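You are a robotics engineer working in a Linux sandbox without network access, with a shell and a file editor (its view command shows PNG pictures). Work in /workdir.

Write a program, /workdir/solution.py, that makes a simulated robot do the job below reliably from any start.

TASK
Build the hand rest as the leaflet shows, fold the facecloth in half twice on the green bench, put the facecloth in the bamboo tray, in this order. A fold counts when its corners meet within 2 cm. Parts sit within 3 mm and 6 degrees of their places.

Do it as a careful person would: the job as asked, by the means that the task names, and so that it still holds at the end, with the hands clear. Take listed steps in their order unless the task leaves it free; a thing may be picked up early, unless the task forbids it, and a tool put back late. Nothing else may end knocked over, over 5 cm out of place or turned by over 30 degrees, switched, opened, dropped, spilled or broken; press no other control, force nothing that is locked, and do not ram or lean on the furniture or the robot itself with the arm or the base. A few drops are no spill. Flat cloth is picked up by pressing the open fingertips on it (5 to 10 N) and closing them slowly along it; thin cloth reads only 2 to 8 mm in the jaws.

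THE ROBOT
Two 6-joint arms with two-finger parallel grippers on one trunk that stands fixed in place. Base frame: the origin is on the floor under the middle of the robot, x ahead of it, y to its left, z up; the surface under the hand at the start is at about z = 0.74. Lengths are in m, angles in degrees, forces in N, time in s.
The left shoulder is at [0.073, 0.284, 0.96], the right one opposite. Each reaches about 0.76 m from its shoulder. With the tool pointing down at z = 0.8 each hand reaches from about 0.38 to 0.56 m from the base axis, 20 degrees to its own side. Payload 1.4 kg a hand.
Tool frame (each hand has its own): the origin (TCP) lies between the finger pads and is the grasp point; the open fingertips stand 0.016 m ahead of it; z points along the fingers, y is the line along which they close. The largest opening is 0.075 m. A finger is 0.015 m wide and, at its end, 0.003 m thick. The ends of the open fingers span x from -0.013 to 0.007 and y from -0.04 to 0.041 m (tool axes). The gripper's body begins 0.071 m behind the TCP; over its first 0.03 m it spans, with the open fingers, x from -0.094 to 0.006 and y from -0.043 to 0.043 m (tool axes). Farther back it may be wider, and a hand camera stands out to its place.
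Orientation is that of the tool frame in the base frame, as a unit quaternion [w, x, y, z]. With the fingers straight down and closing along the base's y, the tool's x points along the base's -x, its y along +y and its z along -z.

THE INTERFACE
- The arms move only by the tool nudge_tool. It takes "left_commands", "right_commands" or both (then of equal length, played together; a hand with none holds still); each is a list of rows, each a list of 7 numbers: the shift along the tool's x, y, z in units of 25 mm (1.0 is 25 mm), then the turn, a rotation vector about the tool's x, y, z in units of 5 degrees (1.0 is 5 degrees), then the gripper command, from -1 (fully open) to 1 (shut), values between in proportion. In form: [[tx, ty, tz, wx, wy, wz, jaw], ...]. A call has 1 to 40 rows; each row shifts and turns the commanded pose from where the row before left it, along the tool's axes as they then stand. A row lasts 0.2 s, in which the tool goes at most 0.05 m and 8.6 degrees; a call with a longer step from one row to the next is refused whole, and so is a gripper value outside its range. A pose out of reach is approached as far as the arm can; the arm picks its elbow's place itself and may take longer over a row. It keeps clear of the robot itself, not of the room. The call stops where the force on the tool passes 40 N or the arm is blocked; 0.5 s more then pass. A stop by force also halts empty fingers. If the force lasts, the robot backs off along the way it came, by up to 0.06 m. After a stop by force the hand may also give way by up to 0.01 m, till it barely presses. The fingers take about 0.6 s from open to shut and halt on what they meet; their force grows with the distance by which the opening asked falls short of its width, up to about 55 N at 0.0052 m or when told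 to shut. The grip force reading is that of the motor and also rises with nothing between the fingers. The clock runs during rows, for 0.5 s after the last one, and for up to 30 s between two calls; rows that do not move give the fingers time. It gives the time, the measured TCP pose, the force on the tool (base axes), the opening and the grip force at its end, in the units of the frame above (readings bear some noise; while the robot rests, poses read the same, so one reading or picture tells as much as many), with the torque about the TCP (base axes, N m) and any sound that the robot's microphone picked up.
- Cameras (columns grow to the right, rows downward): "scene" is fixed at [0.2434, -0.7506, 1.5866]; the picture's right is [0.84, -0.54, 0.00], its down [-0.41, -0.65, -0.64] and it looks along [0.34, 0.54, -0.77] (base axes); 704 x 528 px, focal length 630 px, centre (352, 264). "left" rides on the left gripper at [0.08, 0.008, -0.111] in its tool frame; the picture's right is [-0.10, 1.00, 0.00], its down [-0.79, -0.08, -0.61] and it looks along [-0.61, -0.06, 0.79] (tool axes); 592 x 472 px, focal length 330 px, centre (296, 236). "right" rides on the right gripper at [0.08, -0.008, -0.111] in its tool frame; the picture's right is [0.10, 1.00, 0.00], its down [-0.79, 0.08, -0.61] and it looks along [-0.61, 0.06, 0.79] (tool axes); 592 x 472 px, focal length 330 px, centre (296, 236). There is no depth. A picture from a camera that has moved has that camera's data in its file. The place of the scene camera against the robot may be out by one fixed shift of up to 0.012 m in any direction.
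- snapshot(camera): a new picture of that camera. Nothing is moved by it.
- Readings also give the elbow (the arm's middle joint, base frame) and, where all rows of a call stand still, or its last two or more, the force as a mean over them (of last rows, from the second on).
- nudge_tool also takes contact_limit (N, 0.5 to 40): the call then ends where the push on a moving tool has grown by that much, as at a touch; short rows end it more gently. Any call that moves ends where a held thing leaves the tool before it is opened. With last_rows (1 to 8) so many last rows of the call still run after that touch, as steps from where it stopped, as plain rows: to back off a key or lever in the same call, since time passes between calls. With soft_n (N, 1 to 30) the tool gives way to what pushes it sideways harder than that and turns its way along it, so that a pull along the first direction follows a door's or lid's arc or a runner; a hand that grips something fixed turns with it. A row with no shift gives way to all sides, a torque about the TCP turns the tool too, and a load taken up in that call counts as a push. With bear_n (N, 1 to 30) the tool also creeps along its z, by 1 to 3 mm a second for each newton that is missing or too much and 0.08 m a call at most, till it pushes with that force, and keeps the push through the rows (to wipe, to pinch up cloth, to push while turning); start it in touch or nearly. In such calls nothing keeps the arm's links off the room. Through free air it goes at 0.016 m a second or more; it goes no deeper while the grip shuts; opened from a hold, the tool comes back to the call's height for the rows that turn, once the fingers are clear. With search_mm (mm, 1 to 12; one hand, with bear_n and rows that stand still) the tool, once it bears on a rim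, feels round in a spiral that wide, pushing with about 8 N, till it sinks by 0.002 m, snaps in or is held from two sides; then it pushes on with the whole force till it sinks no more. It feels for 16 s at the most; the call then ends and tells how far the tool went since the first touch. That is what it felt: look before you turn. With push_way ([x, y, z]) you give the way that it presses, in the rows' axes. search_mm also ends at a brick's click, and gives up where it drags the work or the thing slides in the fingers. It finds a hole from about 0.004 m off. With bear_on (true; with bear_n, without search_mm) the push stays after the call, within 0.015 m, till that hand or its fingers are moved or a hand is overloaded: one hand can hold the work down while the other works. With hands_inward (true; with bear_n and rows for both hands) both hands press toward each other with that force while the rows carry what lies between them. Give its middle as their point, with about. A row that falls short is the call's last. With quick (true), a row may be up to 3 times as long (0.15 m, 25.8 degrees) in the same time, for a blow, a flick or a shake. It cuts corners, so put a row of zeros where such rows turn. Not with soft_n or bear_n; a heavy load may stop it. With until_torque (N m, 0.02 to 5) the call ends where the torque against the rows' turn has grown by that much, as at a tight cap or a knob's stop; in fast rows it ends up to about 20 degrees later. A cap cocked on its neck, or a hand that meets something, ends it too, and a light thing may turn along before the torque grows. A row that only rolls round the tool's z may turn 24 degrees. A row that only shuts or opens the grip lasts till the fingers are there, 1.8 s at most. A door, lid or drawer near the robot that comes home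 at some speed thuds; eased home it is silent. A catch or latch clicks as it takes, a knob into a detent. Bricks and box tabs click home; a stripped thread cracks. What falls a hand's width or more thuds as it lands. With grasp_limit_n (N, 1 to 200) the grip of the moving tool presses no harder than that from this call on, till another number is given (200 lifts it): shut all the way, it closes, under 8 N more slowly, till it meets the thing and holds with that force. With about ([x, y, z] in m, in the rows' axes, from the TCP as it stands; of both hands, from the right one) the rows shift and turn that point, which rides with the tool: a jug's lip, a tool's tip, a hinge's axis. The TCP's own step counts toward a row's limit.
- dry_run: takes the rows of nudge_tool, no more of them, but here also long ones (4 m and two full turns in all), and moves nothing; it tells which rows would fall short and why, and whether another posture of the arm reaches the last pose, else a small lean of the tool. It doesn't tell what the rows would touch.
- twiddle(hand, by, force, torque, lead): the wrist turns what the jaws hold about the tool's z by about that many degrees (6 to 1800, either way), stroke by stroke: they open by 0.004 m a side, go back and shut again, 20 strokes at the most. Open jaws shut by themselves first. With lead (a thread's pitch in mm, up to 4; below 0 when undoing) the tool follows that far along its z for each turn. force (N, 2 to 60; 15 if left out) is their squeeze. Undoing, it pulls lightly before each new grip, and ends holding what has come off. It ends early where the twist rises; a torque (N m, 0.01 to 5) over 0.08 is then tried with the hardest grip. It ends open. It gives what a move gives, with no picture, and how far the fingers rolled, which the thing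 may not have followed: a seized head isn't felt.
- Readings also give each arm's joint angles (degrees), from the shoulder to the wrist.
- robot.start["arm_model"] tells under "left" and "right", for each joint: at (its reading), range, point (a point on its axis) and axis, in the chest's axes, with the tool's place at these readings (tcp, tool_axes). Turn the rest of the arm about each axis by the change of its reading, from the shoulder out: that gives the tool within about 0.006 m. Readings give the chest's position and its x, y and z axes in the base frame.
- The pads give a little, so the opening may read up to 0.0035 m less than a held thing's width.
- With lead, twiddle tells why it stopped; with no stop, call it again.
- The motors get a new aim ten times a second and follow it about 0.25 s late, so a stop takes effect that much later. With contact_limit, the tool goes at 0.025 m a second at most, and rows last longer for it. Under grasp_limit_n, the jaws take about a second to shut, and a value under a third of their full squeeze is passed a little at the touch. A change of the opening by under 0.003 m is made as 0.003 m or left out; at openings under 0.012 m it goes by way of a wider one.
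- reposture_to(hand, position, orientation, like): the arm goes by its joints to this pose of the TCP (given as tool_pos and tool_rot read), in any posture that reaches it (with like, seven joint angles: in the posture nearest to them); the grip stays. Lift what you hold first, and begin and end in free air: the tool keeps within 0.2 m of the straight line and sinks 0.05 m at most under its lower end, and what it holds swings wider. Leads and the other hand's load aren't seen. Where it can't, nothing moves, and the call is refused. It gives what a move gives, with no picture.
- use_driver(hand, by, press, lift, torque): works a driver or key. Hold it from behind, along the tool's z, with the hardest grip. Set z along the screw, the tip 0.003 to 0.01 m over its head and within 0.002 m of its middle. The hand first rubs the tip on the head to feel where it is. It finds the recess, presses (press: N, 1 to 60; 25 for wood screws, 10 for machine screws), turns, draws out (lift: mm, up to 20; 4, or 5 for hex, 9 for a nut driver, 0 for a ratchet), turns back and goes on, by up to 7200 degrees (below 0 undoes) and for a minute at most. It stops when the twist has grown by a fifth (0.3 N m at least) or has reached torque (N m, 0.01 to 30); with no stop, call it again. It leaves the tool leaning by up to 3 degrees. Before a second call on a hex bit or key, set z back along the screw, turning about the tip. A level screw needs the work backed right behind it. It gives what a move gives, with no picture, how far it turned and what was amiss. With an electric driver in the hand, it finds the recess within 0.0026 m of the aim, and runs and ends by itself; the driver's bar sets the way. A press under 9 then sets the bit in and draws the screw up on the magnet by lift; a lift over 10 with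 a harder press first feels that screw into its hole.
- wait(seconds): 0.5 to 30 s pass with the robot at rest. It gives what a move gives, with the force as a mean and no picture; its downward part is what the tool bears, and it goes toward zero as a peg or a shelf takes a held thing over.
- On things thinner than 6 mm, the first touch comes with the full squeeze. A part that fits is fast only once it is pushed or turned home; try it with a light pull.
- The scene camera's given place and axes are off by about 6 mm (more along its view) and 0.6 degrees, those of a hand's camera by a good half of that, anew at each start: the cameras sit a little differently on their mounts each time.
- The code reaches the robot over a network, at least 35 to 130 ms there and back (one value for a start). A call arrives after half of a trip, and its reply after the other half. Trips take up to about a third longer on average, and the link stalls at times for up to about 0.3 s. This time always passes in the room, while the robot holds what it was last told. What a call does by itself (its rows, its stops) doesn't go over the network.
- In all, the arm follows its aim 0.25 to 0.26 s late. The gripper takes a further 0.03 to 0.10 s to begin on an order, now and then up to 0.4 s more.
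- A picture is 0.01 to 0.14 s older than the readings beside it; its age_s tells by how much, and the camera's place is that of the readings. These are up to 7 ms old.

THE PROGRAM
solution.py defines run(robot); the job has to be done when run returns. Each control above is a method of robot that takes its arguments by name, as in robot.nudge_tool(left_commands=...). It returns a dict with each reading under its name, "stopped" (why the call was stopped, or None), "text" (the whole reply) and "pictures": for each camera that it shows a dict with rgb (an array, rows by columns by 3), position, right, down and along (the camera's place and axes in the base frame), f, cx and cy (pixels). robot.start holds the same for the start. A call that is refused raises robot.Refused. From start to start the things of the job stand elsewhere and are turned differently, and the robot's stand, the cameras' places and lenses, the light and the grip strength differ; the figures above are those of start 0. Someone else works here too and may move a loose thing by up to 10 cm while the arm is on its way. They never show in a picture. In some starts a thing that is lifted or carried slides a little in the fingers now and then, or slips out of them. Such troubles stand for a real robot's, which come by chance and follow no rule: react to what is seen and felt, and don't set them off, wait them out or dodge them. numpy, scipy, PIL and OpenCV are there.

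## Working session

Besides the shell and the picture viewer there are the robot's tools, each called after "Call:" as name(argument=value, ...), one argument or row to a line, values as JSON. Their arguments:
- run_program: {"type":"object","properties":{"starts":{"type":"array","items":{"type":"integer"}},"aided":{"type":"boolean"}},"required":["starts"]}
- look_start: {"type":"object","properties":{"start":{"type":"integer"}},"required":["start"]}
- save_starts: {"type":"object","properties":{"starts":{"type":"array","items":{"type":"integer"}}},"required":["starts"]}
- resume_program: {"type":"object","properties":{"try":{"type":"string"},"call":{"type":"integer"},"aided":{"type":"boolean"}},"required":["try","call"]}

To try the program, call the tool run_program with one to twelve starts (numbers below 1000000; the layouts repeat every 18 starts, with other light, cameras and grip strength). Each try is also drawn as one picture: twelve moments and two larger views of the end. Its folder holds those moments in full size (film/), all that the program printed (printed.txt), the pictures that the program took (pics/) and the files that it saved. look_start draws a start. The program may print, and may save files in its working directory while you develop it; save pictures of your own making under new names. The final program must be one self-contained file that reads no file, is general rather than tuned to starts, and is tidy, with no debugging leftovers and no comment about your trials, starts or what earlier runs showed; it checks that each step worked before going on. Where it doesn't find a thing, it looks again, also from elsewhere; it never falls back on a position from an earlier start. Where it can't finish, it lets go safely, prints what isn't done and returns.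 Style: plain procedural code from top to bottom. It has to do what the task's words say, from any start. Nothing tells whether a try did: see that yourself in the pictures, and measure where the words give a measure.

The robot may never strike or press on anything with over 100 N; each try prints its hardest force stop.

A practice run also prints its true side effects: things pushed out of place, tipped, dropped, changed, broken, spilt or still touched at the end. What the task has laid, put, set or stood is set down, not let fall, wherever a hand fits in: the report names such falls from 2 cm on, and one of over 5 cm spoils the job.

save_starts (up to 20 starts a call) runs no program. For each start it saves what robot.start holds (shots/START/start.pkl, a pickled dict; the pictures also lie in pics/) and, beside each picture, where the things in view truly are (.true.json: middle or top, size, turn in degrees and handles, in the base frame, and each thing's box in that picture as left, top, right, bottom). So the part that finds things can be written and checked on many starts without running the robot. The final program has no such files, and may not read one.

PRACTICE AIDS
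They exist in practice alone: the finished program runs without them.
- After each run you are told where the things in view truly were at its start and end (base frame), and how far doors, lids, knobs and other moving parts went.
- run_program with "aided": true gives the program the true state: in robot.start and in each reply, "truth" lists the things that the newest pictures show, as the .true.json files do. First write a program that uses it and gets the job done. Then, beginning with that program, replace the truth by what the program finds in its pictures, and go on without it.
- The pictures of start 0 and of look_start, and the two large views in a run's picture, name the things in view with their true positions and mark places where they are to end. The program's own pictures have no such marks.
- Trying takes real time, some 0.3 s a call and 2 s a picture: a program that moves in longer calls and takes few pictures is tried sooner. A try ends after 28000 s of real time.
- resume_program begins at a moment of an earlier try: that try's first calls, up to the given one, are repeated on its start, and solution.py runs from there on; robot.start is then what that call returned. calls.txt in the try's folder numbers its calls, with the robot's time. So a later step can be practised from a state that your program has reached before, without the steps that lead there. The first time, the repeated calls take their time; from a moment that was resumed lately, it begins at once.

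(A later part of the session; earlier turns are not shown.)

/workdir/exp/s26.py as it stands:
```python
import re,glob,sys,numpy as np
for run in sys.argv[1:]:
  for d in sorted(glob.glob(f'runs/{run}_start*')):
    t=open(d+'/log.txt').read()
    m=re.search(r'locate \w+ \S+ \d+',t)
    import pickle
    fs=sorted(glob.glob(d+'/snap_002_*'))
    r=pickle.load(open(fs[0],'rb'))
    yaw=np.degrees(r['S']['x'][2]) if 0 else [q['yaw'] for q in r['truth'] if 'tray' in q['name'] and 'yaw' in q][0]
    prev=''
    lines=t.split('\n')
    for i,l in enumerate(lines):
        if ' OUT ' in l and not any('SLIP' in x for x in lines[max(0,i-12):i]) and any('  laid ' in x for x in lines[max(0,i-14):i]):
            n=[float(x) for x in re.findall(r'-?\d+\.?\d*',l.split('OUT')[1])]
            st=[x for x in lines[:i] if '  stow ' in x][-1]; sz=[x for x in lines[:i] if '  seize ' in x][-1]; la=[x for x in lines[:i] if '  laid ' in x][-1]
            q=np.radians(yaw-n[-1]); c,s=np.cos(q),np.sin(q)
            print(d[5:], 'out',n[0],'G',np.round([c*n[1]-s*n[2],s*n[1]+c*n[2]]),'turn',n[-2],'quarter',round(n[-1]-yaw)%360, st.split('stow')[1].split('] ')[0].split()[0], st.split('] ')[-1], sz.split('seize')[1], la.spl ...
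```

Call:
run_program(
  starts=[234,235,236,237,238,239,241,242,244,246,247,249],
  aided=true,
)

```text
start 234: the program ran to its end; ended at 706 s after 404 calls; force stops 0; side effects: none; picture: runs/071_start234/film.png
truly, at the start (base frame, m): walnut bridge middle [0.446, -0.419, 0.756], turned 155.0 degrees; brass leg middle [0.553, -0.315, 0.782], turned -26.0 degrees; brass leg middle [0.472, -0.275, 0.782], turned -26.0 degrees; wrist cushion middle [0.531, -0.375, 0.759], turned 152.0 degrees; wrist cushion middle [0.429, -0.325, 0.759], turned 156.0 degrees; facecloth middle [0.479, 0.192, 0.755], its own corners [[0.428, 0.248, 0.743], [0.363, 0.136, 0.752], [0.596, 0.139, 0.743], [0.561, 0.337, 0.746]], 48% lying open; green bench top [0.577, -0.053, 0.74], turned -90.0 degrees; bamboo tray top [0.471, -0.369, 0.747], turned 154.0 degrees; bamboo tray middle [0.457, -0.397, 0.751], turned 154.0 degrees
truly, at the end (base frame, m): walnut bridge middle [0.408, -0.496, 0.816], turned 154.0 degrees; brass leg middle [0.346, -0.465, 0.782], turned -105.0 degrees; brass leg middle [0.472, -0.527, 0.782], turned 15.0 degrees; wrist cushion middle [0.362, -0.473, 0.832], turned 154.0 degrees; wrist cushion middle [0.454, -0.519, 0.832], turned 154.0 degrees; facecloth middle [0.471, -0.373, 0.76], its own corners [[0.378, -0.403, 0.754], [0.373, -0.411, 0.759], [0.377, -0.393, 0.767], [0.39, -0.393, 0.75]], 27% lying open; green bench top [0.577, -0.053, 0.74], turned -90.0 degrees; bamboo tray top [0.471, -0.369, 0.747], turned 154.0 degrees; bamboo tray middle [0.457, -0.397, 0.751], turned 154.0 degrees

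start 235: the program ran to its end; ended at 957 s after 570 calls; force stops 2, the hardest at 40 N; side effects: none; picture: runs/071_start235/film.png
truly, at the start (base frame, m): walnut bridge middle [0.42, -0.159, 0.756], turned 22.0 degrees; brass leg middle [0.424, -0.308, 0.782], turned -159.0 degrees; brass leg middle [0.508, -0.276, 0.782], turned -159.0 degrees; wrist cushion middle [0.394, -0.251, 0.759], turned 19.0 degrees; wrist cushion middle [0.501, -0.21, 0.759], turned 23.0 degrees; facecloth middle [0.492, 0.267, 0.756], its own corners [[0.464, 0.291, 0.743], [0.378, 0.243, 0.75], [0.595, 0.233, 0.743], [0.546, 0.401, 0.745]], 43% lying open; green bench top [0.527, 0.047, 0.74], turned -90.0 degrees; bamboo tray top [0.44, -0.211, 0.747], turned 21.0 degrees; bamboo tray middle [0.429, -0.182, 0.751], turned 21.0 degrees
truly, at the end (base frame, m): walnut bridge middle [0.388, -0.078, 0.816], turned 21.0 degrees; brass leg middle [0.324, -0.103, 0.782], turned 125.0 degrees; brass leg middle [0.454, -0.053, 0.782], turned 176.0 degrees; wrist cushion middle [0.34, -0.096, 0.832], turned 21.0 degrees; wrist cushion middle [0.436, -0.06, 0.832], turned 21.0 degrees; facecloth middle [0.444, -0.228, 0.761], its own corners [[0.545, -0.248, 0.762], [0.536, -0.268, 0.772], [0.526, -0.256, 0.75], [0.538, -0.24, 0.755]], 27% lying open; green bench top [0.527, 0.047, 0.74], turned -90.0 degrees; bamboo tray top [0.44, -0.211, 0.747], turned 21.0 degrees; bamboo tray middle [0.429, -0.182, 0.751], turned 21.0 degrees

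start 236: the program ran to its end; ended at 1185 s after 676 calls; force stops 0; side effects: none; picture: runs/071_start236/film.png
truly, at the start (base frame, m): walnut bridge middle [0.461, -0.262, 0.756], turned 87.0 degrees; brass leg middle [0.598, -0.322, 0.782], turned -94.0 degrees; brass leg middle [0.605, -0.232, 0.782], turned -94.0 degrees; wrist cushion middle [0.534, -0.324, 0.759], turned 84.0 degrees; wrist cushion middle [0.542, -0.211, 0.759], turned 88.0 degrees; facecloth middle [0.556, 0.329, 0.754], its own corners [[0.496, 0.405, 0.743], [0.434, 0.289, 0.753], [0.672, 0.252, 0.743], [0.67, 0.454, 0.746]], 51% lying open; green bench top [0.627, 0.097, 0.74], turned -90.0 degrees; bamboo tray top [0.517, -0.266, 0.747], turned 86.0 degrees; bamboo tray middle [0.486, -0.264, 0.751], turned 86.0 degrees
truly, at the end (base frame, m): walnut bridge middle [0.375, -0.256, 0.816], turned 86.0 degrees; brass leg middle [0.37, -0.326, 0.782], turned -112.0 degrees; brass leg middle [0.38, -0.186, 0.782], turned -65.0 degrees; wrist cushion middle [0.371, -0.307, 0.832], turned -94.0 degrees; wrist cushion middle [0.378, -0.205, 0.832], turned -94.0 degrees; facecloth middle [0.527, -0.275, 0.761], its own corners [[0.597, -0.352, 0.752], [0.605, -0.337, 0.75], [0.581, -0.323, 0.75], [0.581, -0.355, 0.764]], 27% lying open; green bench top [0.627, 0.097, 0.74], turned -90.0 degrees; bamboo tray top [0.517, -0.266, 0.747], turned 86.0 degrees; bamboo tray middle [0.486, -0.264, 0.751], turned 86.0 degrees

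start 237: the program ran to its end; ended at 1124 s after 645 calls; force stops 0; side effects: none; picture: runs/071_start237/film.png
truly, at the start (base frame, m): walnut bridge middle [0.46, -0.278, 0.756], turned 173.0 degrees; brass leg middle [0.528, -0.144, 0.782], turned -8.0 degrees; brass leg middle [0.439, -0.132, 0.782], turned -8.0 degrees; wrist cushion middle [0.526, -0.209, 0.759], turned 170.0 degrees; wrist cushion middle [0.413, -0.194, 0.759], turned 174.0 degrees; facecloth middle [0.455, 0.152, 0.756], its own corners [[0.399, 0.205, 0.743], [0.347, 0.086, 0.753], [0.584, 0.103, 0.743], [0.496, 0.302, 0.746]], 45% lying open; green bench top [0.527, -0.003, 0.74], turned -90.0 degrees; bamboo tray top [0.467, -0.222, 0.747], turned 172.0 degrees; bamboo tray middle [0.463, -0.252, 0.751], turned 172.0 degrees; hand rest leaflet middle [0.73, -0.192, 0.873], turned -91.0 degrees
truly, at the end (base frame, m): walnut bridge middle [0.448, -0.363, 0.816], turned 172.0 degrees; brass leg middle [0.379, -0.354, 0.782], turned -52.0 degrees; brass leg middle [0.518, -0.372, 0.782], turned 41.0 degrees; wrist cushion middle [0.397, -0.357, 0.832], turned 172.0 degrees; wrist cushion middle [0.498, -0.37, 0.832], turned 172.0 degrees; facecloth middle [0.454, -0.236, 0.761], its own corners [[0.361, -0.284, 0.76], [0.374, -0.289, 0.753], [0.385, -0.28, 0.75], [0.365, -0.268, 0.765]], 27% lying open; green bench top [0.527, -0.003, 0.74], turned -90.0 degrees; bamboo tray top [0.467, -0.222, 0.747], turned 172.0 degrees; bamboo tray middle [0.463, -0.253, 0.751], turned 172.0 degrees

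start 238: the program ran to its end; ended at 1135 s after 668 calls; force stops 0; side effects: none; picture: runs/071_start238/film.png
truly, at the start (base frame, m): walnut bridge middle [0.353, -0.201, 0.756], turned 8.0 degrees; brass leg middle [0.321, -0.347, 0.782], turned -173.0 degrees; brass leg middle [0.41, -0.336, 0.782], turned -173.0 degrees; wrist cushion middle [0.306, -0.285, 0.759], turned 5.0 degrees; wrist cushion middle [0.419, -0.271, 0.759], turned 9.0 degrees; facecloth middle [0.444, 0.223, 0.755], its own corners [[0.404, 0.282, 0.743], [0.324, 0.183, 0.752], [0.549, 0.159, 0.743], [0.55, 0.353, 0.746]], 48% lying open; green bench top [0.527, 0.047, 0.74], turned -90.0 degrees; bamboo tray top [0.36, -0.257, 0.747], turned 7.0 degrees; bamboo tray middle [0.356, -0.226, 0.751], turned 7.0 degrees
truly, at the end (base frame, m): walnut bridge middle [0.342, -0.116, 0.816], turned 7.0 degrees; brass leg middle [0.273, -0.125, 0.782], turned -143.0 degrees; brass leg middle [0.412, -0.107, 0.782], turned 113.0 degrees; wrist cushion middle [0.291, -0.122, 0.832], turned 7.0 degrees; wrist cushion middle [0.392, -0.109, 0.832], turned 7.0 degrees; facecloth middle [0.359, -0.265, 0.762], its own corners [[0.418, -0.315, 0.75], [0.434, -0.324, 0.77], [0.448, -0.318, 0.758], [0.436, -0.316, 0.754]], 27% lying open; green bench top [0.527, 0.047, 0.74], turned -90.0 degrees; bamboo tray top [0.36, -0.257, 0.747], turned 7.0 degrees; bamboo tray middle [0.356, -0.226, 0.751], turned 7.0 degrees

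start 239: the program ran to its end; ended at 751 s after 441 calls; force stops 0; side effects: none; picture: runs/071_start239/film.png
truly, at the start (base frame, m): walnut bridge middle [0.429, -0.225, 0.756], turned -25.0 degrees; brass leg middle [0.322, -0.329, 0.782], turned 154.0 degrees; brass leg middle [0.403, -0.369, 0.782], turned 154.0 degrees; wrist cushion middle [0.344, -0.269, 0.759], turned -28.0 degrees; wrist cushion middle [0.446, -0.319, 0.759], turned -24.0 degrees; facecloth middle [0.455, 0.301, 0.755], its own corners [[0.412, 0.362, 0.743], [0.335, 0.263, 0.753], [0.56, 0.239, 0.743], [0.562, 0.43, 0.746]], 49% lying open; green bench top [0.577, 0.097, 0.74], turned -90.0 degrees; bamboo tray top [0.404, -0.275, 0.747], turned -26.0 degrees; bamboo tray middle [0.417, -0.247, 0.751], turned -26.0 degrees
truly, at the end (base frame, m): walnut bridge middle [0.466, -0.147, 0.816], turned -26.0 degrees; brass leg middle [0.403, -0.116, 0.782], turned -177.0 degrees; brass leg middle [0.529, -0.178, 0.782], turned 155.0 degrees; wrist cushion middle [0.42, -0.125, 0.832], turned -26.0 degrees; wrist cushion middle [0.511, -0.17, 0.832], turned -26.0 degrees; facecloth middle [0.417, -0.278, 0.759], its own corners [[0.5, -0.233, 0.75], [0.495, -0.244, 0.75], [0.514, -0.255, 0.768], [0.516, -0.242, 0.757]], 28% lying open; green bench top [0.577, 0.097, 0.74], turned -90.0 degrees; bamboo tray top [0.404, -0.275, 0.747], turned -26.0 degrees; bamboo tray middle [0.418, -0.247, 0.751], turned -26.0 degrees

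start 241: the program ran to its end; ended at 425 s after 258 calls; force stops 0; side effects: none; picture: runs/071_start241/film.png
truly, at the start (base frame, m): walnut bridge middle [0.403, -0.263, 0.756], turned -132.0 degrees; brass leg middle [0.334, -0.13, 0.782], turned 47.0 degrees; brass leg middle [0.273, -0.196, 0.782], turned 47.0 degrees; wrist cushion middle [0.386, -0.169, 0.759], turned -135.0 degrees; wrist cushion middle [0.308, -0.252, 0.759], turned -131.0 degrees; facecloth middle [0.491, 0.147, 0.755], its own corners [[0.393, 0.202, 0.743], [0.39, 0.068, 0.754], [0.618, 0.127, 0.743], [0.521, 0.304, 0.745]], 50% lying open; green bench top [0.528, -0.053, 0.74], turned -90.0 degrees; bamboo tray top [0.362, -0.225, 0.747], turned -133.0 degrees; bamboo tray middle [0.384, -0.246, 0.751], turned -133.0 degrees; hand rest leaflet middle [0.725, -0.24, 0.873], turned -88.0 degrees
truly, at the end (base frame, m): walnut bridge middle [0.413, -0.274, 0.756], turned -139.0 degrees; brass leg middle [0.449, -0.4, 0.77], turned 34.0 degrees; brass leg middle [0.514, -0.271, 0.782], turned 47.0 degrees; wrist cushion middle [0.42, -0.21, 0.759], turned -139.0 degrees; wrist cushion middle [0.308, -0.252, 0.759], turned -131.0 degrees; facecloth middle [0.491, 0.147, 0.755], its own corners [[0.393, 0.202, 0.743], [0.39, 0.068, 0.754], [0.618, 0.127, 0.743], [0.521, 0.304, 0.745]], 50% lying open; green bench top [0.528, -0.053, 0.74], turned -90.0 degrees; bamboo tray top [0.362, -0.225, 0.747], turned -133.0 degrees; bamboo tray middle [0.384, -0.246, 0.751], turned -133.0 degrees
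Not done: build the hand rest, fold the facecloth twice, put the facecloth in the tray (the hand rest is not complete).

start 242: the program ran to its end; ended at 1349 s after 770 calls; force stops 0; side effects: none; picture: runs/071_start242/film.png
truly, at the start (base frame, m): walnut bridge middle [0.418, -0.187, 0.756], turned -96.0 degrees; brass leg middle [0.284, -0.12, 0.782], turned 83.0 degrees; brass leg middle [0.273, -0.209, 0.782], turned 83.0 degrees; wrist cushion middle [0.348, -0.121, 0.759], turned -99.0 degrees; wrist cushion middle [0.334, -0.234, 0.759], turned -95.0 degrees; facecloth middle [0.488, 0.209, 0.756], its own corners [[0.442, 0.292, 0.743], [0.362, 0.186, 0.757], [0.592, 0.112, 0.743], [0.598, 0.328, 0.746]], 47% lying open; green bench top [0.577, 0.047, 0.74], turned -90.0 degrees; bamboo tray top [0.362, -0.18, 0.747], turned -97.0 degrees; bamboo tray middle [0.393, -0.184, 0.751], turned -97.0 degrees
truly, at the end (base frame, m): walnut bridge middle [0.503, -0.198, 0.816], turned -97.0 degrees; brass leg middle [0.494, -0.268, 0.782], turned 130.0 degrees; brass leg middle [0.512, -0.128, 0.782], turned 20.0 degrees; wrist cushion middle [0.497, -0.249, 0.832], turned -97.0 degrees; wrist cushion middle [0.509, -0.147, 0.832], turned -97.0 degrees; facecloth middle [0.357, -0.169, 0.767], its own corners [[0.432, -0.262, 0.75], [0.402, -0.271, 0.75], [0.322, -0.041, 0.766], [0.398, -0.229, 0.75]], 29% lying open; green bench top [0.577, 0.047, 0.74], turned -90.0 degrees; bamboo tray top [0.362, -0.18, 0.747], turned -97.0 degrees; bamboo tray middle [0.393, -0.184, 0.751], turned -97.0 degrees
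Not done: put the facecloth in the tray (the facecloth is not in the well).

start 244: the program ran to its end; ended at 1014 s after 557 calls; force stops 0; side effects: none; picture: runs/071_start244/film.png
truly, at the start (base frame, m): walnut bridge middle [0.435, -0.245, 0.756], turned 166.0 degrees; brass leg middle [0.521, -0.122, 0.782], turned -15.0 degrees; brass leg middle [0.434, -0.098, 0.782], turned -15.0 degrees; wrist cushion middle [0.511, -0.186, 0.759], turned 163.0 degrees; wrist cushion middle [0.401, -0.156, 0.759], turned 167.0 degrees; facecloth middle [0.57, 0.23, 0.756], its own corners [[0.535, 0.302, 0.743], [0.443, 0.211, 0.754], [0.668, 0.152, 0.743], [0.678, 0.354, 0.745]], 48% lying open; green bench top [0.627, -0.003, 0.74], turned -90.0 degrees; bamboo tray top [0.45, -0.191, 0.747], turned 165.0 degrees; bamboo tray middle [0.442, -0.221, 0.751], turned 165.0 degrees
truly, at the end (base frame, m): walnut bridge middle [0.412, -0.328, 0.816], turned 165.0 degrees; brass leg middle [0.345, -0.31, 0.782], turned -77.0 degrees; brass leg middle [0.48, -0.346, 0.782], turned 44.0 degrees; wrist cushion middle [0.362, -0.315, 0.832], turned 165.0 degrees; wrist cushion middle [0.46, -0.342, 0.832], turned 165.0 degrees; facecloth middle [0.452, 0.092, 0.747], its own corners [[0.267, 0.062, 0.743], [0.487, 0.004, 0.743], [0.505, 0.015, 0.762], [0.42, 0.286, 0.755]], 69% lying open; green bench top [0.627, -0.003, 0.74], turned -90.0 degrees; bamboo tray top [0.45, -0.191, 0.747], turned 165.0 degrees; bamboo tray middle [0.442, -0.221, 0.751], turned 165.0 degrees
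Not done: fold the facecloth twice, put the facecloth in the tray (the facecloth would not lie flat).

start 246: the program ran to its end; ended at 1256 s after 721 calls; force stops 0; side effects: none; picture: runs/071_start246/film.png
truly, at the start (base frame, m): walnut bridge middle [0.535, -0.262, 0.756], turned 1.0 degrees; brass leg middle [0.486, -0.403, 0.782], turned -180.0 degrees; brass leg middle [0.576, -0.403, 0.782], turned -180.0 degrees; wrist cushion middle [0.478, -0.339, 0.759], turned -2.0 degrees; wrist cushion middle [0.592, -0.339, 0.759], turned 2.0 degrees; facecloth middle [0.592, 0.169, 0.756], its own corners [[0.55, 0.234, 0.743], [0.471, 0.131, 0.751], [0.702, 0.104, 0.743], [0.695, 0.296, 0.746]], 48% lying open; green bench top [0.627, -0.003, 0.74], turned -90.0 degrees; bamboo tray top [0.535, -0.318, 0.747], turned 0.0 degrees
truly, at the end (base frame, m): walnut bridge middle [0.534, -0.176, 0.816], turned 1.0 degrees; brass leg middle [0.464, -0.177, 0.782], turned 92.0 degrees; brass leg middle [0.604, -0.176, 0.782], turned 149.0 degrees; wrist cushion middle [0.483, -0.176, 0.832], turned 1.0 degrees; wrist cushion middle [0.585, -0.175, 0.832], turned 1.0 degrees; facecloth middle [0.531, -0.309, 0.762], its own corners [[0.503, -0.249, 0.75], [0.464, -0.397, 0.773], [0.466, -0.406, 0.75], [0.496, -0.405, 0.75]], 29% lying open; green bench top [0.627, -0.003, 0.74], turned -90.0 degrees; bamboo tray top [0.535, -0.318, 0.747], turned 0.0 degrees; bamboo tray middle [0.535, -0.287, 0.751], turned 0.0 degrees

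start 247: the program ran to its end; ended at 196 s after 134 calls; force stops 0; side effects: none; picture: runs/071_start247/film.png
truly, at the start (base frame, m): walnut bridge middle [0.37, -0.413, 0.756], turned -75.0 degrees; brass leg middle [0.221, -0.399, 0.782], turned 104.0 degrees; brass leg middle [0.242, -0.486, 0.782], turned 104.0 degrees; wrist cushion middle [0.281, -0.377, 0.759], turned -78.0 degrees; wrist cushion middle [0.308, -0.487, 0.759], turned -74.0 degrees; facecloth middle [0.428, 0.211, 0.756], its own corners [[0.361, 0.252, 0.743], [0.33, 0.128, 0.755], [0.55, 0.196, 0.743], [0.456, 0.372, 0.746]], 48% lying open; green bench top [0.528, -0.003, 0.74], turned -90.0 degrees; bamboo tray top [0.315, -0.427, 0.747], turned -76.0 degrees; bamboo tray middle [0.345, -0.42, 0.751], turned -76.0 degrees
truly, at the end (base frame, m): walnut bridge middle [0.37, -0.414, 0.756], turned -75.0 degrees; brass leg middle [0.221, -0.399, 0.782], turned 104.0 degrees; brass leg middle [0.436, -0.325, 0.782], turned 58.0 degrees; wrist cushion middle [0.281, -0.377, 0.759], turned -78.0 degrees; wrist cushion middle [0.308, -0.487, 0.759], turned -74.0 degrees; facecloth middle [0.428, 0.211, 0.756], its own corners [[0.361, 0.252, 0.743], [0.33, 0.128, 0.755], [0.55, 0.196, 0.743], [0.456, 0.372, 0.746]], 48% lying open; green bench top [0.528, -0.003, 0.74], turned -90.0 degrees; bamboo tray top [0.315, -0.427, 0.747], turned -76.0 degrees; bamboo tray middle [0.345, -0.42, 0.751], turned -76.0 degrees
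Not done: build the hand rest, fold the facecloth twice, put the facecloth in the tray (the hand rest is not complete).

start 249: the program ran to its end; ended at 1011 s after 564 calls; force stops 0; side effects: none; picture: runs/071_start249/film.png
truly, at the start (base frame, m): walnut bridge middle [0.342, -0.323, 0.756], turned -151.0 degrees; brass leg middle [0.321, -0.174, 0.782], turned 28.0 degrees; brass leg middle [0.241, -0.216, 0.782], turned 28.0 degrees; wrist cushion middle [0.357, -0.228, 0.759], turned -154.0 degrees; wrist cushion middle [0.256, -0.281, 0.759], turned -150.0 degrees; facecloth middle [0.472, 0.189, 0.756], its own corners [[0.416, 0.235, 0.743], [0.364, 0.121, 0.757], [0.588, 0.155, 0.743], [0.527, 0.345, 0.746]], 46% lying open; green bench top [0.477, -0.003, 0.74], turned -90.0 degrees; bamboo tray top [0.316, -0.273, 0.747], turned -152.0 degrees; bamboo tray middle [0.33, -0.3, 0.751], turned -152.0 degrees; hand rest leaflet middle [0.669, -0.084, 0.873], turned -91.0 degrees
truly, at the end (base frame, m): walnut bridge middle [0.381, -0.399, 0.816], turned -152.0 degrees; brass leg middle [0.32, -0.431, 0.782], turned 60.0 degrees; brass leg middle [0.444, -0.366, 0.782], turned 31.0 degrees; wrist cushion middle [0.426, -0.375, 0.832], turned -152.0 degrees; wrist cushion middle [0.336, -0.423, 0.832], turned -152.0 degrees; facecloth middle [0.444, 0.191, 0.743], its own corners [[0.638, 0.264, 0.744], [0.522, 0.001, 0.751], [0.252, 0.113, 0.743], [0.367, 0.386, 0.743]], 100% lying open; green bench top [0.477, -0.003, 0.74], turned -90.0 degrees; bamboo tray top [0.316, -0.273, 0.747], turned -152.0 degrees; bamboo tray middle [0.33, -0.3, 0.751], turned -152.0 degrees
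Not done: fold the facecloth twice, put the facecloth in the tray (the facecloth would not lie flat).
```

```bash
cd /workdir; python3 exp/s15.py 071 | grep -v "^$" | cut -c1-150; python3 exp/s26.py 071
```

```text
234
  folded @ 607 ( 10   2) (  8  15) ( -4  15) s15 h3 FIT 159 149 6 8 12 12 4
  fetched@ 642 (  9   1) (  8  14) ( -5  13) s14 h-3
  stowed @ 700 ( 14  -5) ( 24  -5) (  6 -11) s18 h-120 o0.0092 right 0 10 000000000  [-14.4] [-11.6 0.5 -3. ] -4 -117  FIT 166 157 16 7 21 19 9
235
  folded @ 588 ( 28  13) ( 12  15) (  7   0) s25 h21 FIT 159 152 7 20 37 34 15
  fetched@ 613 ( 28  13) ( 11  12) (  7   0) s24 h1
  folded @ 857 ( 15  13) ( 12  14) (  0   7) s20 h3 FIT 161 149 5 13 14 10 10
  fetched@ 892 ( 15  12) ( 12  11) ( -1   4) s19 h-16
  stowed @ 950 ( 17   9) ( 20   0) (  3 -15) s21 h25 o0.0089 right 1 10 000000000  [-14.2] [ 8.4 -10.9 -3. ] 1 21  FIT 165 156 6 11 25 17 18
236
  folded @ 533 (  7  -5) ( 12  -4) ( -7   2) s21 h16 FIT 161 154 9 6 20 20 -0
  fetched@ 570 (  8  -5) ( 10  -6) (-10  -2) s22 h11
  fetched@ 593 (  8  -5) ( 10  -6) (-10  -2) s22 h11
  stowed @ 645 ( 10 -12) ( 12 -17) ( -5 -22) s23 h1 o0.0081 right 0 10 000000000  [3.6] [ -9.8 -12.8 -3. ] 7 -4  FIT 176 153 15 12 29 23 17
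  folded @1091 ( 15  -1) (  6  -8) ( -3  -1) s15 h22 FIT 159 158 8 10 18 15 9
  fetched@1127 ( 14  -1) (  6  -9) ( -7  -4) s15 h2
  stowed @1179 ( 25 -10) ( 19 -26) (  3 -31) s32 h-7 o0.0086 right 0 10 000000000  [2.6] [ -3.6 -22.8 -3. ] -3 -4  FIT 166 154 12 14 20 17 11
237
  folded @ 597 ( 13   3) (  8   2) ( -1  16) s16 h10 FIT 159 154 9 9 24 24 1
  folded @1025 (  7  -3) (  3  -4) ( -9   0) s14 h16 FIT 156 155 8 5 13 13 -0
  fetched@1061 (  8  -3) (  3  -4) (-11  -2) s15 h4
  stowed @1117 ( 12  -6) ( 12 -20) ( -3 -23) s23 h-112 o0.0086 right 0 10 000000000  [-5.1] [ 3.7 13.4 -3. ] -15 -98  FIT 160 152 14 6 17 16 4
238
  folded @ 554 ( 13   0) (  7  16) ( -3  11) s17 h4 FIT 159 150 5 3 12 12 -0
  fetched@ 588 ( 13   0) (  7  15) ( -5   8) s16 h-10
  stowed @ 639 ( 14  -2) ( 18   4) (  6 -14) s22 h4 o0.0096 right 0 10 000000000  [-10.9] [ 13.5 -11.9 -3. ] -2 6  FIT 161 157 7 12 30 18 23
  folded @1044 ( 11   0) ( 18   9) (  7  15) s17 h6 FIT 156 148 4 11 6 6 2
  fetched@1078 ( 11   0) ( 18   7) (  3   9) s14 h-9
  stowed @1129 ( 17  -2) ( 29  -5) ( 15 -10) s18 h4 o0.0087 right 0 10 000000000  [-20.] [ 7.5 2.1 -3. ] -4 5  FIT 163 150 7 12 15 13 7
239
  folded @ 656 ( 11   1) (  7  -4) ( -2  -2) s11 h11 FIT 159 160 10 8 11 11 0
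  fetched@ 689 ( 10   1) (  6  -4) ( -6  -5) s13 h-1
  stowed @ 744 ( 12   0) ( 11 -17) ( -1 -21) s21 h62 o0.009 right 0 10 000000000  [-9.8] [13.6 10.3 -3. ] -2 63  FIT 164 164 11 9 16 12 11
241
242
  folded @1164 (  6 -47) ( -5 -45) (  9 -28) s46 h8 FIT 161 159 11 14 15 14 4
  fetched@1199 (  7 -48) ( -7 -46) (  9 -28) s47 h-8
  stowed @1243 (  1 -36) (-11 -48) (  8 -27) s49 h-5 o0.0049 right 1 10   [270.6] [-292.2 -12.9 -3. ] -1 0  FIT 155 163 13 24 0 0 0
  stowed @1290 (  2 -40) (-18 -52) (  6 -26) s55 h5 o0.0073 right 0 10   [283.] [-299.1 -21.9 -3. ] 7 0  FIT 154 164 12 22 0 0 0
  stowed @1342 (221 -108) (203 -133) (174 -102) s243 h-37 o0.0083 right 0 10 000000000  [45.6] [-21. -19. -3.] -36 -7 
244
  folded @ 595 ( 14   4) (  9   4) (  4  14) s15 h-1 FIT 158 150 5 7 9 9 -1
  fetched@ 632 ( 14   4) ( 10   4) (  3  12) s15 h-11
  stowed @ 687 ( 21   1) ( 21  -8) ( 17  -2) s21 h-107 o0.009 right 0 10 000000000  [-21.4] [-2.4 0.1 -3. ] -3 -105  FIT 161 148 13 5 4 2 3
246
  folded @1157 (  8 -29) (  6 -18) ( 15  -7) s23 h9 FIT 154 160 8 13 10 10 3
  fetched@1192 (  7 -28) (  3 -18) ( 14  -6) s23 h-7
  stowed @1250 (145 -70) (135 -70) (150 -41) s156 h-77 o0.0084 right 0 10 001000000  [-0.5] [ 2.6 11.5 -3. ] 11 -90  FIT 143 152 42 7 11 9 6
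247
249
071_start234 out -14.4 G [ 0. 12.] turn -4.0 quarter 89 right [-85.  30.  15.]  right 0 10  0.0086 [17.9  3.3  1.1]
071_start235 out -14.2 G [  8. -11.] turn 1.0 quarter 0 right [53. 10. 15.]  right 1 10  0.0086 [-8.1 -1.6  6.9]
071_start236 out 3.6 G [ 13. -10.] turn 7.0 quarter 270 right [28. 15. 15.]  right 0 10  0.0078 [0.3 9.  2. ]
071_start236 out 2.6 G [23. -4.] turn -3.0 quarter 270 right [28. 15. 15.]  right 0 10  0.0086 [-2.7 12.7  4.9]
071_start237 out -5.1 G [13. -4.] turn -15.0 quarter 90 right [-66.  30.  15.]  right 0 10  0.0082 [12.4  7.9  7.2]
071_start238 out -10.9 G [ 14. -12.] turn -2.0 quarter 359 right [38. 10. 15.]  right 0 10  0.0093 [-9.2  3.7  0.5]
071_start238 out -20.0 G [7. 2.] turn -4.0 quarter 358 right [37. 10. 15.]  right 0 10  0.0087 [-10.    7.7   0.9]
071_start239 out -9.8 G [ 11. -13.] turn -2.0 quarter 89 right [95. 30. 15.]  right 0 10  0.0085 [-9.2 -3.5  3.9]
071_start242 out 45.6 G [-19.  21.] turn -36.0 quarter 90 right [25. 30. 15.]  right 0 10  0.0078 [-4.4  8.2 -2.6]
071_start244 out -21.4 G [0. 2.] turn -3.0 quarter 90 right [-73.  30.  15.]  right 0 10  0.0083 [10.8  5.   3.8]
071_start246 out -0.5 G [-12.   3.] turn 11.0 quarter 270 right [-58.  10.  15.]  right 0 10  0.0078 [14.4 -0.   2.6]
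```

```bash
cd /workdir; for s in 241 247; do echo == $s; grep -v "  tray " runs/071_start$s/log.txt | cut -c1-175 | head -48; done
```

```text
== 241
[  11.0] locate right 0.9476833939552307 412 [ 0.3694 -0.2513  0.7491]
[  11.0]   loose [('l', [39.5, -115.1, 30.8], 1.0), ('l', [-50.6, -115.2, 30.6], 1.0), ('b', [0.1, 25.1, 5.4], 1.0), ('c', [-57.1, -51.0, 7.8], 1.0), ('c', [55.1, -51.5, 7.3],
[  11.0] ===== 0 leg right 8 [  39.5 -115.1   30.8] lean 0.0
[  16.8]   part 0.9 103 0.97 [-0.   0.2  0.   0.  -0.  -0.2] err [ 0.2  0.  -0.2]
[  20.1]   part 0.94 103 0.98 [-0.1 -0.1  0.1 -0.1  0.   0.3] err [ 0.3  0.  -0.1]
[  22.3] closed     r p=[ 0.2798 -0.1966  0.7974] err=[0.2 0.4 1.6] rot=[-0.2  0.1  0.1] F=[-0.2, 0.2, 0.5] open=0.0229 ff=58.1 stop=None
[  25.7]   hand [(0.94, 45, 1.94, [-0.8, -0.4, 0.0]), (0.94, 44, 1.94, [-2.4, 1.7, 1.3])]  err [-0.6 -1.4 -0.8]
[  27.2]   hand [(0.93, 45, 1.93, [-0.9, -0.4, -0.0]), (0.95, 45, 1.95, [-2.6, 2.0, 1.4])]  err [-0.7 -2.2 -0.3]
[  28.5]   hand [(0.87, 44, 1.87, [-0.8, -0.3, 0.0]), (0.93, 46, 1.93, [-3.9, 3.8, 2.7])]  err [-0.8 -2.1 -0.2]
[  32.2]   over [ 0.2  0.1 14.7  0.2  0.  -0.1]
[  34.6] pressed    r p=[ 0.5226 -0.2938  0.7966] err=[-1.2 -1.2 17.7] rot=[-0.1  0.2  0.1] F=[-0.3, -0.2, 6.1] open=0.0227 ff=58.1 stop=None
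[  34.6]   high -1.1 [ 0.  -0.6 -1.1  0.1 -0.2 -0.1]
[  35.5] eased      r p=[ 0.522  -0.2934  0.7982] err=[0. 0. 0.] rot=[0. 0. 0.] F=[1.0, -0.5, 0.1] open=0.0227 ff=58.2 stop=stopped in row 2 (right hand): the force on the too
[  40.4]   sits 0 0.86 72 0.97 [-1.3  0.5 -1.4  0.6  0.3  0. ] off 1.0 [([-50.7, -115.7, 31.0], 0, 0), ([-70.4, 112.1, 31.0], 0, 0)]
[  40.4] ===== 1 leg right 11 [ -50.6 -115.2   30.6] lean 0.0
[  43.2]   part 0.92 103 1.0 [-0.6 -0.6 -0.2 -0.   0.1 -0.3] err [ 1.   0.4 -0.5]
[  46.3]   part 0.95 103 1.0 [ 0.2 -0.1 -0.   0.   0.2  0.2] err [ 0.9  0.7 -0.5]
[  48.2] closed     r p=[ 0.3529 -0.1396  0.7967] err=[ 1.4  1.4 -1.6] rot=[-0.4 -0.1 -0.1] F=[-0.3, -0.3, 0.7] open=0.0227 ff=58.8 stop=None
[  52.8]   hand [(0.33, 49, 0.95, [1.1, -0.0, 0.2]), (0.87, 82, 1.79, [10.6, 23.1, 10.5])] SLID err [-0.9  0.6  3.1]
[  54.3]   hand [(0.63, 86, 1.52, [1.1, 0.5, -0.3]), (0.92, 95, 1.86, [10.6, 5.9, 12.6])] SLID err [-1.4 -2.7 -7.1]
[  56.1]   hand [(0.92, 95, 1.89, [0.7, -0.2, 0.3]), (0.98, 84, 1.98, [-1.9, -7.5, 10.6])]  err [-0.3 -0.4 -8.1]
[  62.1]   over [-1.1  0.3 17.5 -0.   0.1  0.1]
[  64.5] pressed    r p=[ 0.4345 -0.3966  0.829 ] err=[11.3 -6.9 11. ] rot=[-0.1 -2.8  0.1] F=[-0.1, -1.8, 3.6] open=0.0223 ff=59.3 stop=None
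[  64.5]   high -2.3 [  7.2 -15.8  -2.3  -3.1  -1.6  -0.2]
[  65.3] eased      r p=[ 0.4356 -0.3985  0.8296] err=[0. 0. 0.] rot=[0. 0. 0.] F=[0.7, 0.1, -1.3] open=0.0223 ff=58.7 stop=stopped in row 2 (right hand): the force on the too
[  70.0]   sits 0 0.89 69 0.97 [-1.4  0.2 -1.3  0.7  0.2 -0.1] off 1.3 [([68.3, 152.6, 19.0], -13, 127), ([-70.4, 112.1, 31.0], 0, 0)]
[  70.0]   sits 1 0.53 72 0.13 [-1.7 -1.7 -1.9  0.3 -2.8  0.1] off 3.5 [([68.3, 152.6, 19.0], -13, 127), ([-70.4, 112.1, 31.0], 0, 0)]
[  73.0]   sits 1 0.47 73 0.09 [-0.2  0.3 -0.4  0.   1.4 -0. ] off 0.7 [([68.3, 152.6, 19.0], -13, 127), ([-70.4, 112.1, 31.0], 0, 0)]
[  74.8]   loose [('b', [1.1, 40.0, 5.3], 1.0), ('c', [-50.9, 0.8, 7.5], 1.0), ('c', [-57.1, -51.0, 7.8], 1.0)]
[  77.9]   loose [('b', [1.2, 39.5, 5.8], 1.0), ('c', [-50.9, 0.8, 7.5], 1.0), ('c', [-57.1, -51.0, 7.8], 1.0)]
[  82.3]   loose [('b', [1.5, 39.8, 6.0], 1.0), ('c', [-50.6, 0.9, 7.6], 1.0), ('c', [56.5, -51.7, 7.7], 1.0)]
[  85.9]   loose [('b', [1.1, 39.7, 5.5], 1.0), ('c', [56.6, -51.9, 7.6], 1.0), ('c', [-50.6, 0.9, 7.6], 1.0)]
[  89.7]   loose [('b', [1.6, 39.8, 5.7], 1.0), ('c', [56.8, -50.8, 7.4], 1.0), ('c', [-50.5, 0.8, 8.0], 1.0)]
[  92.6]   loose [('b', [1.2, 40.1, 5.4], 1.0), ('c', [-49.9, 0.3, 8.0], 1.0), ('c', [56.4, -51.5, 7.9], 1.0)]
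[  95.2]   loose [('l', [67.1, 130.2, 45.9], 1.0), ('b', [1.0, 39.4, 5.7], 1.0), ('c', [-51.2, 0.5, 7.4], 1.0), ('c', [56.4, -51.5, 7.9], 1.0)]
[  95.2] ===== 1 leg right 8 [ 67.1 130.2  45.9] lean 0.0
[  98.8]   part 0.41 103 0.57 [ 4.  -1.6  0.1  0.1 -0.1  0.5] err [ -3.  -18.4  27. ]
[ 103.0]   loose [('b', [1.0, 40.2, 5.2], 1.0), ('c', [-50.7, 1.0, 7.6], 1.0), ('c', [56.4, -51.5, 7.9], 1.0)]
[ 106.4]   loose [('b', [1.2, 39.6, 5.8], 1.0), ('c', [-50.7, 1.0, 7.6], 1.0), ('c', [56.4, -51.5, 7.9], 1.0)]
[ 110.7]   loose [('b', [1.5, 39.8, 6.0], 1.0), ('c', [-50.5, 0.9, 7.6], 1.0), ('c', [56.4, -51.7, 7.7], 1.0)]
[ 114.3]   loose [('b', [1.1, 39.7, 5.4], 1.0), ('c', [56.9, -51.8, 7.7], 1.0), ('c', [-50.5, 0.9, 7.6], 1.0)]
[ 118.6]   loose [('b', [1.5, 40.2, 5.8], 1.0), ('c', [57.1, -51.0, 7.4], 1.0), ('c', [-50.7, 0.3, 8.0], 1.0)]
[ 121.6]   loose [('b', [1.1, 40.1, 5.4], 1.0), ('c', [-50.0, 0.4, 7.9], 1.0), ('c', [56.4, -51.6, 7.9], 1.0)]
[ 124.3]   loose [('l', [67.3, 130.7, 45.9], 1.0), ('b', [1.0, 39.5, 5.7], 1.0), ('c', [-51.1, 0.6, 7.5], 1.0), ('c', [56.4, -51.6, 7.9], 1.0)]
[ 124.3] ===== 1 leg right 8 [ 67.3 130.7  45.9] lean 0.0
[ 127.8]   part 0.4 103 0.71 [ 0.2  0.5  0.   0.  -0.   0.3] err [ -1.5 -22.1  26.9]
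[ 132.2]   loose [('b', [1.0, 40.0, 5.3], 1.0), ('c', [-50.8, 1.1, 7.5], 1.0), ('c', [56.4, -51.6, 7.9], 1.0)]
[ 135.4]   loose [('b', [1.2, 39.6, 5.9], 1.0), ('c', [-50.8, 1.1, 7.5], 1.0), ('c', [56.4, -51.6, 7.9], 1.0)]
== 247
[  11.7] locate right 0.8319258689880371 351 [ 0.3589 -0.4394  0.7594]
[  11.7]   loose [('l', [44.3, -113.1, 31.3], 1.0), ('l', [-47.4, -111.4, 31.0], 1.0), ('b', [0.8, 26.3, 6.9], 1.0), ('c', [60.4, -49.6, 8.6], 1.0), ('c', [-55.5, -50.3, 8.4],
[  11.7] ===== 0 leg right 8 [ -47.4 -111.4   31. ] lean 0.0
[  22.1]   loose [('l', [-46.9, -111.5, 31.1], 1.0), ('l', [44.5, -113.6, 31.5], 1.0), ('b', [1.2, 26.3, 6.8], 1.0), ('c', [60.4, -49.9, 8.9], 1.0), ('c', [-55.6, -50.5, 9.0],
[  22.1] ===== 0 leg right 9 [  44.5 -113.6   31.5] lean 0.0
[  27.4]   part 0.88 103 0.97 [-3.6  6.4  0.2  0.  -0.1  0.4] err [-1.8  0.8  0.7]
[  30.6]   part 0.81 104 0.99 [-0.3 -0.3  0.2 -0.1 -0.3  0.1] err [-1.6  0.4  0.9]
[  32.7] closed     r p=[ 0.2214 -0.4916  0.7969] err=[ 0.1 -0.6  1.3] rot=[0.1 0.1 0. ] F=[-0.3, -0.6, 0.8] open=0.0228 ff=55.2 stop=None
[  37.3]   hand [(0.76, 44, 1.75, [-0.1, 0.3, -0.5]), (0.91, 43, 1.9, [0.7, -4.6, 1.6])]  err [ 0.1  1.3 -6.4]
[  38.6]   hand [(0.75, 45, 1.74, [-0.1, 0.3, -0.3]), (0.95, 42, 1.94, [0.8, -4.6, 1.7])]  err [ 0.3  0.6 -5.2]
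[  39.9]   hand [(0.74, 44, 1.72, [-0.2, 0.1, -0.3]), (0.97, 42, 1.96, [0.1, -3.9, 2.1])]  err [ 0.2  1.1 -5.4]
[  45.8]   over [-1.   0.  16.7 -0.1  0.1  0.1]
[  48.1] pressed    r p=[ 0.4073 -0.3157  0.7899] err=[ 1.1 -0.7 10.3] rot=[ 0.1 -0.1 -0.2] F=[0.2, 0.3, 6.5] open=0.0228 ff=55.3 stop=None
[  48.1]   high -6.1 [ 0.9 -0.3 -6.1  0.4 -0.1 -0.1]
[  48.9] eased      r p=[ 0.4072 -0.3154  0.7911] err=[0. 0. 0.] rot=[0. 0. 0.] F=[1.7, 0.6, -1.0] open=0.0228 ff=55.3 stop=stopped in row 1 (right hand): the force on the too
[  55.5]   sits 0 0.93 70 0.96 [ 0.2  1.5 -0.9  0.7  0.1  0.1] off 1.1 [([-50.4, -115.2, 31.0], 0, 0), ([-70.2, 111.3, 31.0], -46, 0)]
[  55.5] ===== 1 leg right 10 [ -46.9 -111.5   31.1] lean 0.0
[  58.3]   part 0.83 103 0.98 [-4.2  0.6  0.1 -0.1 -0.  -0.1] err [ 1.7 -0.2  0.1]
[  66.0]   loose [('l', [-49.3, -113.3, 31.1], 1.0), ('b', [0.0, 25.3, 5.8], 1.0), ('c', [57.4, -51.1, 7.8], 1.0), ('c', [-56.8, -50.7, 7.9], 1.0)]
[  66.0] ===== 1 leg right 10 [ -49.3 -113.3   31.1] lean 0.0
[  69.6]   part 0.85 103 0.98 [-2.1 -1.2  0.  -0.2 -0.1  0.2] err [ 1.6 -0.4  0.1]
[  77.3]   loose [('l', [-49.5, -113.6, 31.1], 1.0), ('b', [-0.1, 25.2, 5.8], 1.0), ('c', [57.4, -51.2, 7.7], 1.0), ('c', [-56.9, -50.9, 7.8], 1.0)]
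[  77.3] ===== 1 leg right 10 [ -49.5 -113.6   31.1] lean 0.0
[  81.0]   part 0.83 103 0.98 [-1.8 -1.   0.  -0.2 -0.1  0.1] err [ 1.4 -0.3  0.1]
[  88.8]   loose [('l', [-49.6, -113.6, 31.1], 1.0), ('b', [-0.1, 25.1, 5.8], 1.0), ('c', [57.3, -51.2, 7.7], 1.0), ('c', [-56.9, -50.9, 7.7], 1.0)]
[  88.8] ===== 1 leg right 10 [ -49.6 -113.6   31.1] lean 0.0
[  92.4]   part 0.82 103 0.98 [-1.7 -1.   0.1 -0.3 -0.1  0.2] err [ 1.3 -0.3  0.2]
[ 100.4]   loose [('l', [-49.7, -113.7, 31.1], 1.0), ('b', [0.1, 25.2, 5.7], 1.0), ('c', [57.3, -51.3, 7.8], 1.0), ('c', [-56.8, -50.9, 7.6], 1.0)]
[ 100.4] ===== 1 leg right 10 [ -49.7 -113.7   31.1] lean 0.0
[ 104.0]   part 0.92 103 0.96 [-1.9  3.5  0.4 -0.1  0.2 -0.2] err [-3.2  0.6  0.4]
[ 111.8]   loose [('l', [-50.0, -113.6, 31.1], 1.0), ('b', [-0.1, 25.1, 5.8], 1.0), ('c', [57.2, -51.3, 7.7], 1.0), ('c', [-57.1, -50.8, 7.6], 1.0)]
[ 111.8] ===== 1 leg right 10 [ -50.  -113.6   31.1] lean 0.0
[ 115.5]   part 0.96 103 0.96 [-1.6 -0.1  0.1 -0.   0.1  0. ] err [0.  0.1 0.2]
[ 123.3]   loose [('l', [-49.6, -114.0, 31.1], 1.0), ('b', [0.1, 25.1, 5.7], 1.0), ('c', [57.4, -51.4, 7.7], 1.0), ('c', [-56.8, -51.1, 7.7], 1.0)]
[ 123.3] ===== 1 leg right 10 [ -49.6 -114.    31.1] lean 0.0
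[ 126.8]   part 0.95 103 0.97 [-1.3  0.3  0.   0.   0.1 -0. ] err [0.1 0.1 0.1]
[ 134.3]   loose [('l', [-49.6, -114.1, 31.1], 1.0), ('b', [0.1, 25.0, 5.7], 1.0), ('c', [57.2, -51.4, 7.7], 1.0), ('c', [-56.9, -51.1, 7.6], 1.0)]
[ 134.3] ===== 1 leg right 10 [ -49.6 -114.1   31.1] lean 0.0
[ 138.2]   part 0.95 103 0.97 [-1.2  0.3  0.   0.1  0.1  0. ] err [0.1 0.1 0.1]
[ 145.6]   loose [('l', [-49.5, -114.1, 31.1], 1.0), ('b', [0.1, 25.0, 5.7], 1.0), ('c', [57.3, -51.4, 7.6], 1.0), ('c', [-56.7, -51.1, 7.6], 1.0)]
[ 145.6] ===== 1 leg right 10 [ -49.5 -114.1   31.1] lean 0.0
[ 149.2]   part 0.95 103 0.97 [-1.3  0.4  0.   0.   0.   0.1] err [0.1 0.  0.1]
[ 158.7]   loose [('l', [-49.7, -114.1, 31.0], 1.0), ('b', [-0.1, 25.0, 5.7], 1.0), ('c', [57.1, -51.4, 7.7], 1.0), ('c', [-56.8, -51.1, 7.5], 1.0)]
[ 158.7] ===== 1 leg right 10 [ -49.7 -114.1   31. ] lean 0.0
[ 162.2]   part 0.95 103 0.97 [-1.1  0.1  0.   0.1  0.1 -0. ] err [0.3 0.1 0.1]
[ 169.9]   loose [('l', [-49.6, -114.3, 31.0], 1.0), ('b', [0.0, 25.0, 5.7], 1.0), ('c', [57.2, -51.3, 7.6], 1.0), ('c', [-57.0, -51.2, 7.5], 1.0)]
[ 169.9] ===== 1 leg right 10 [ -49.6 -114.3   31. ] lean 0.0
[ 173.8]   part 0.96 103 0.97 [-1.   0.2 -0.   0.1  0.   0. ] err [0.2 0.  0. ]
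```

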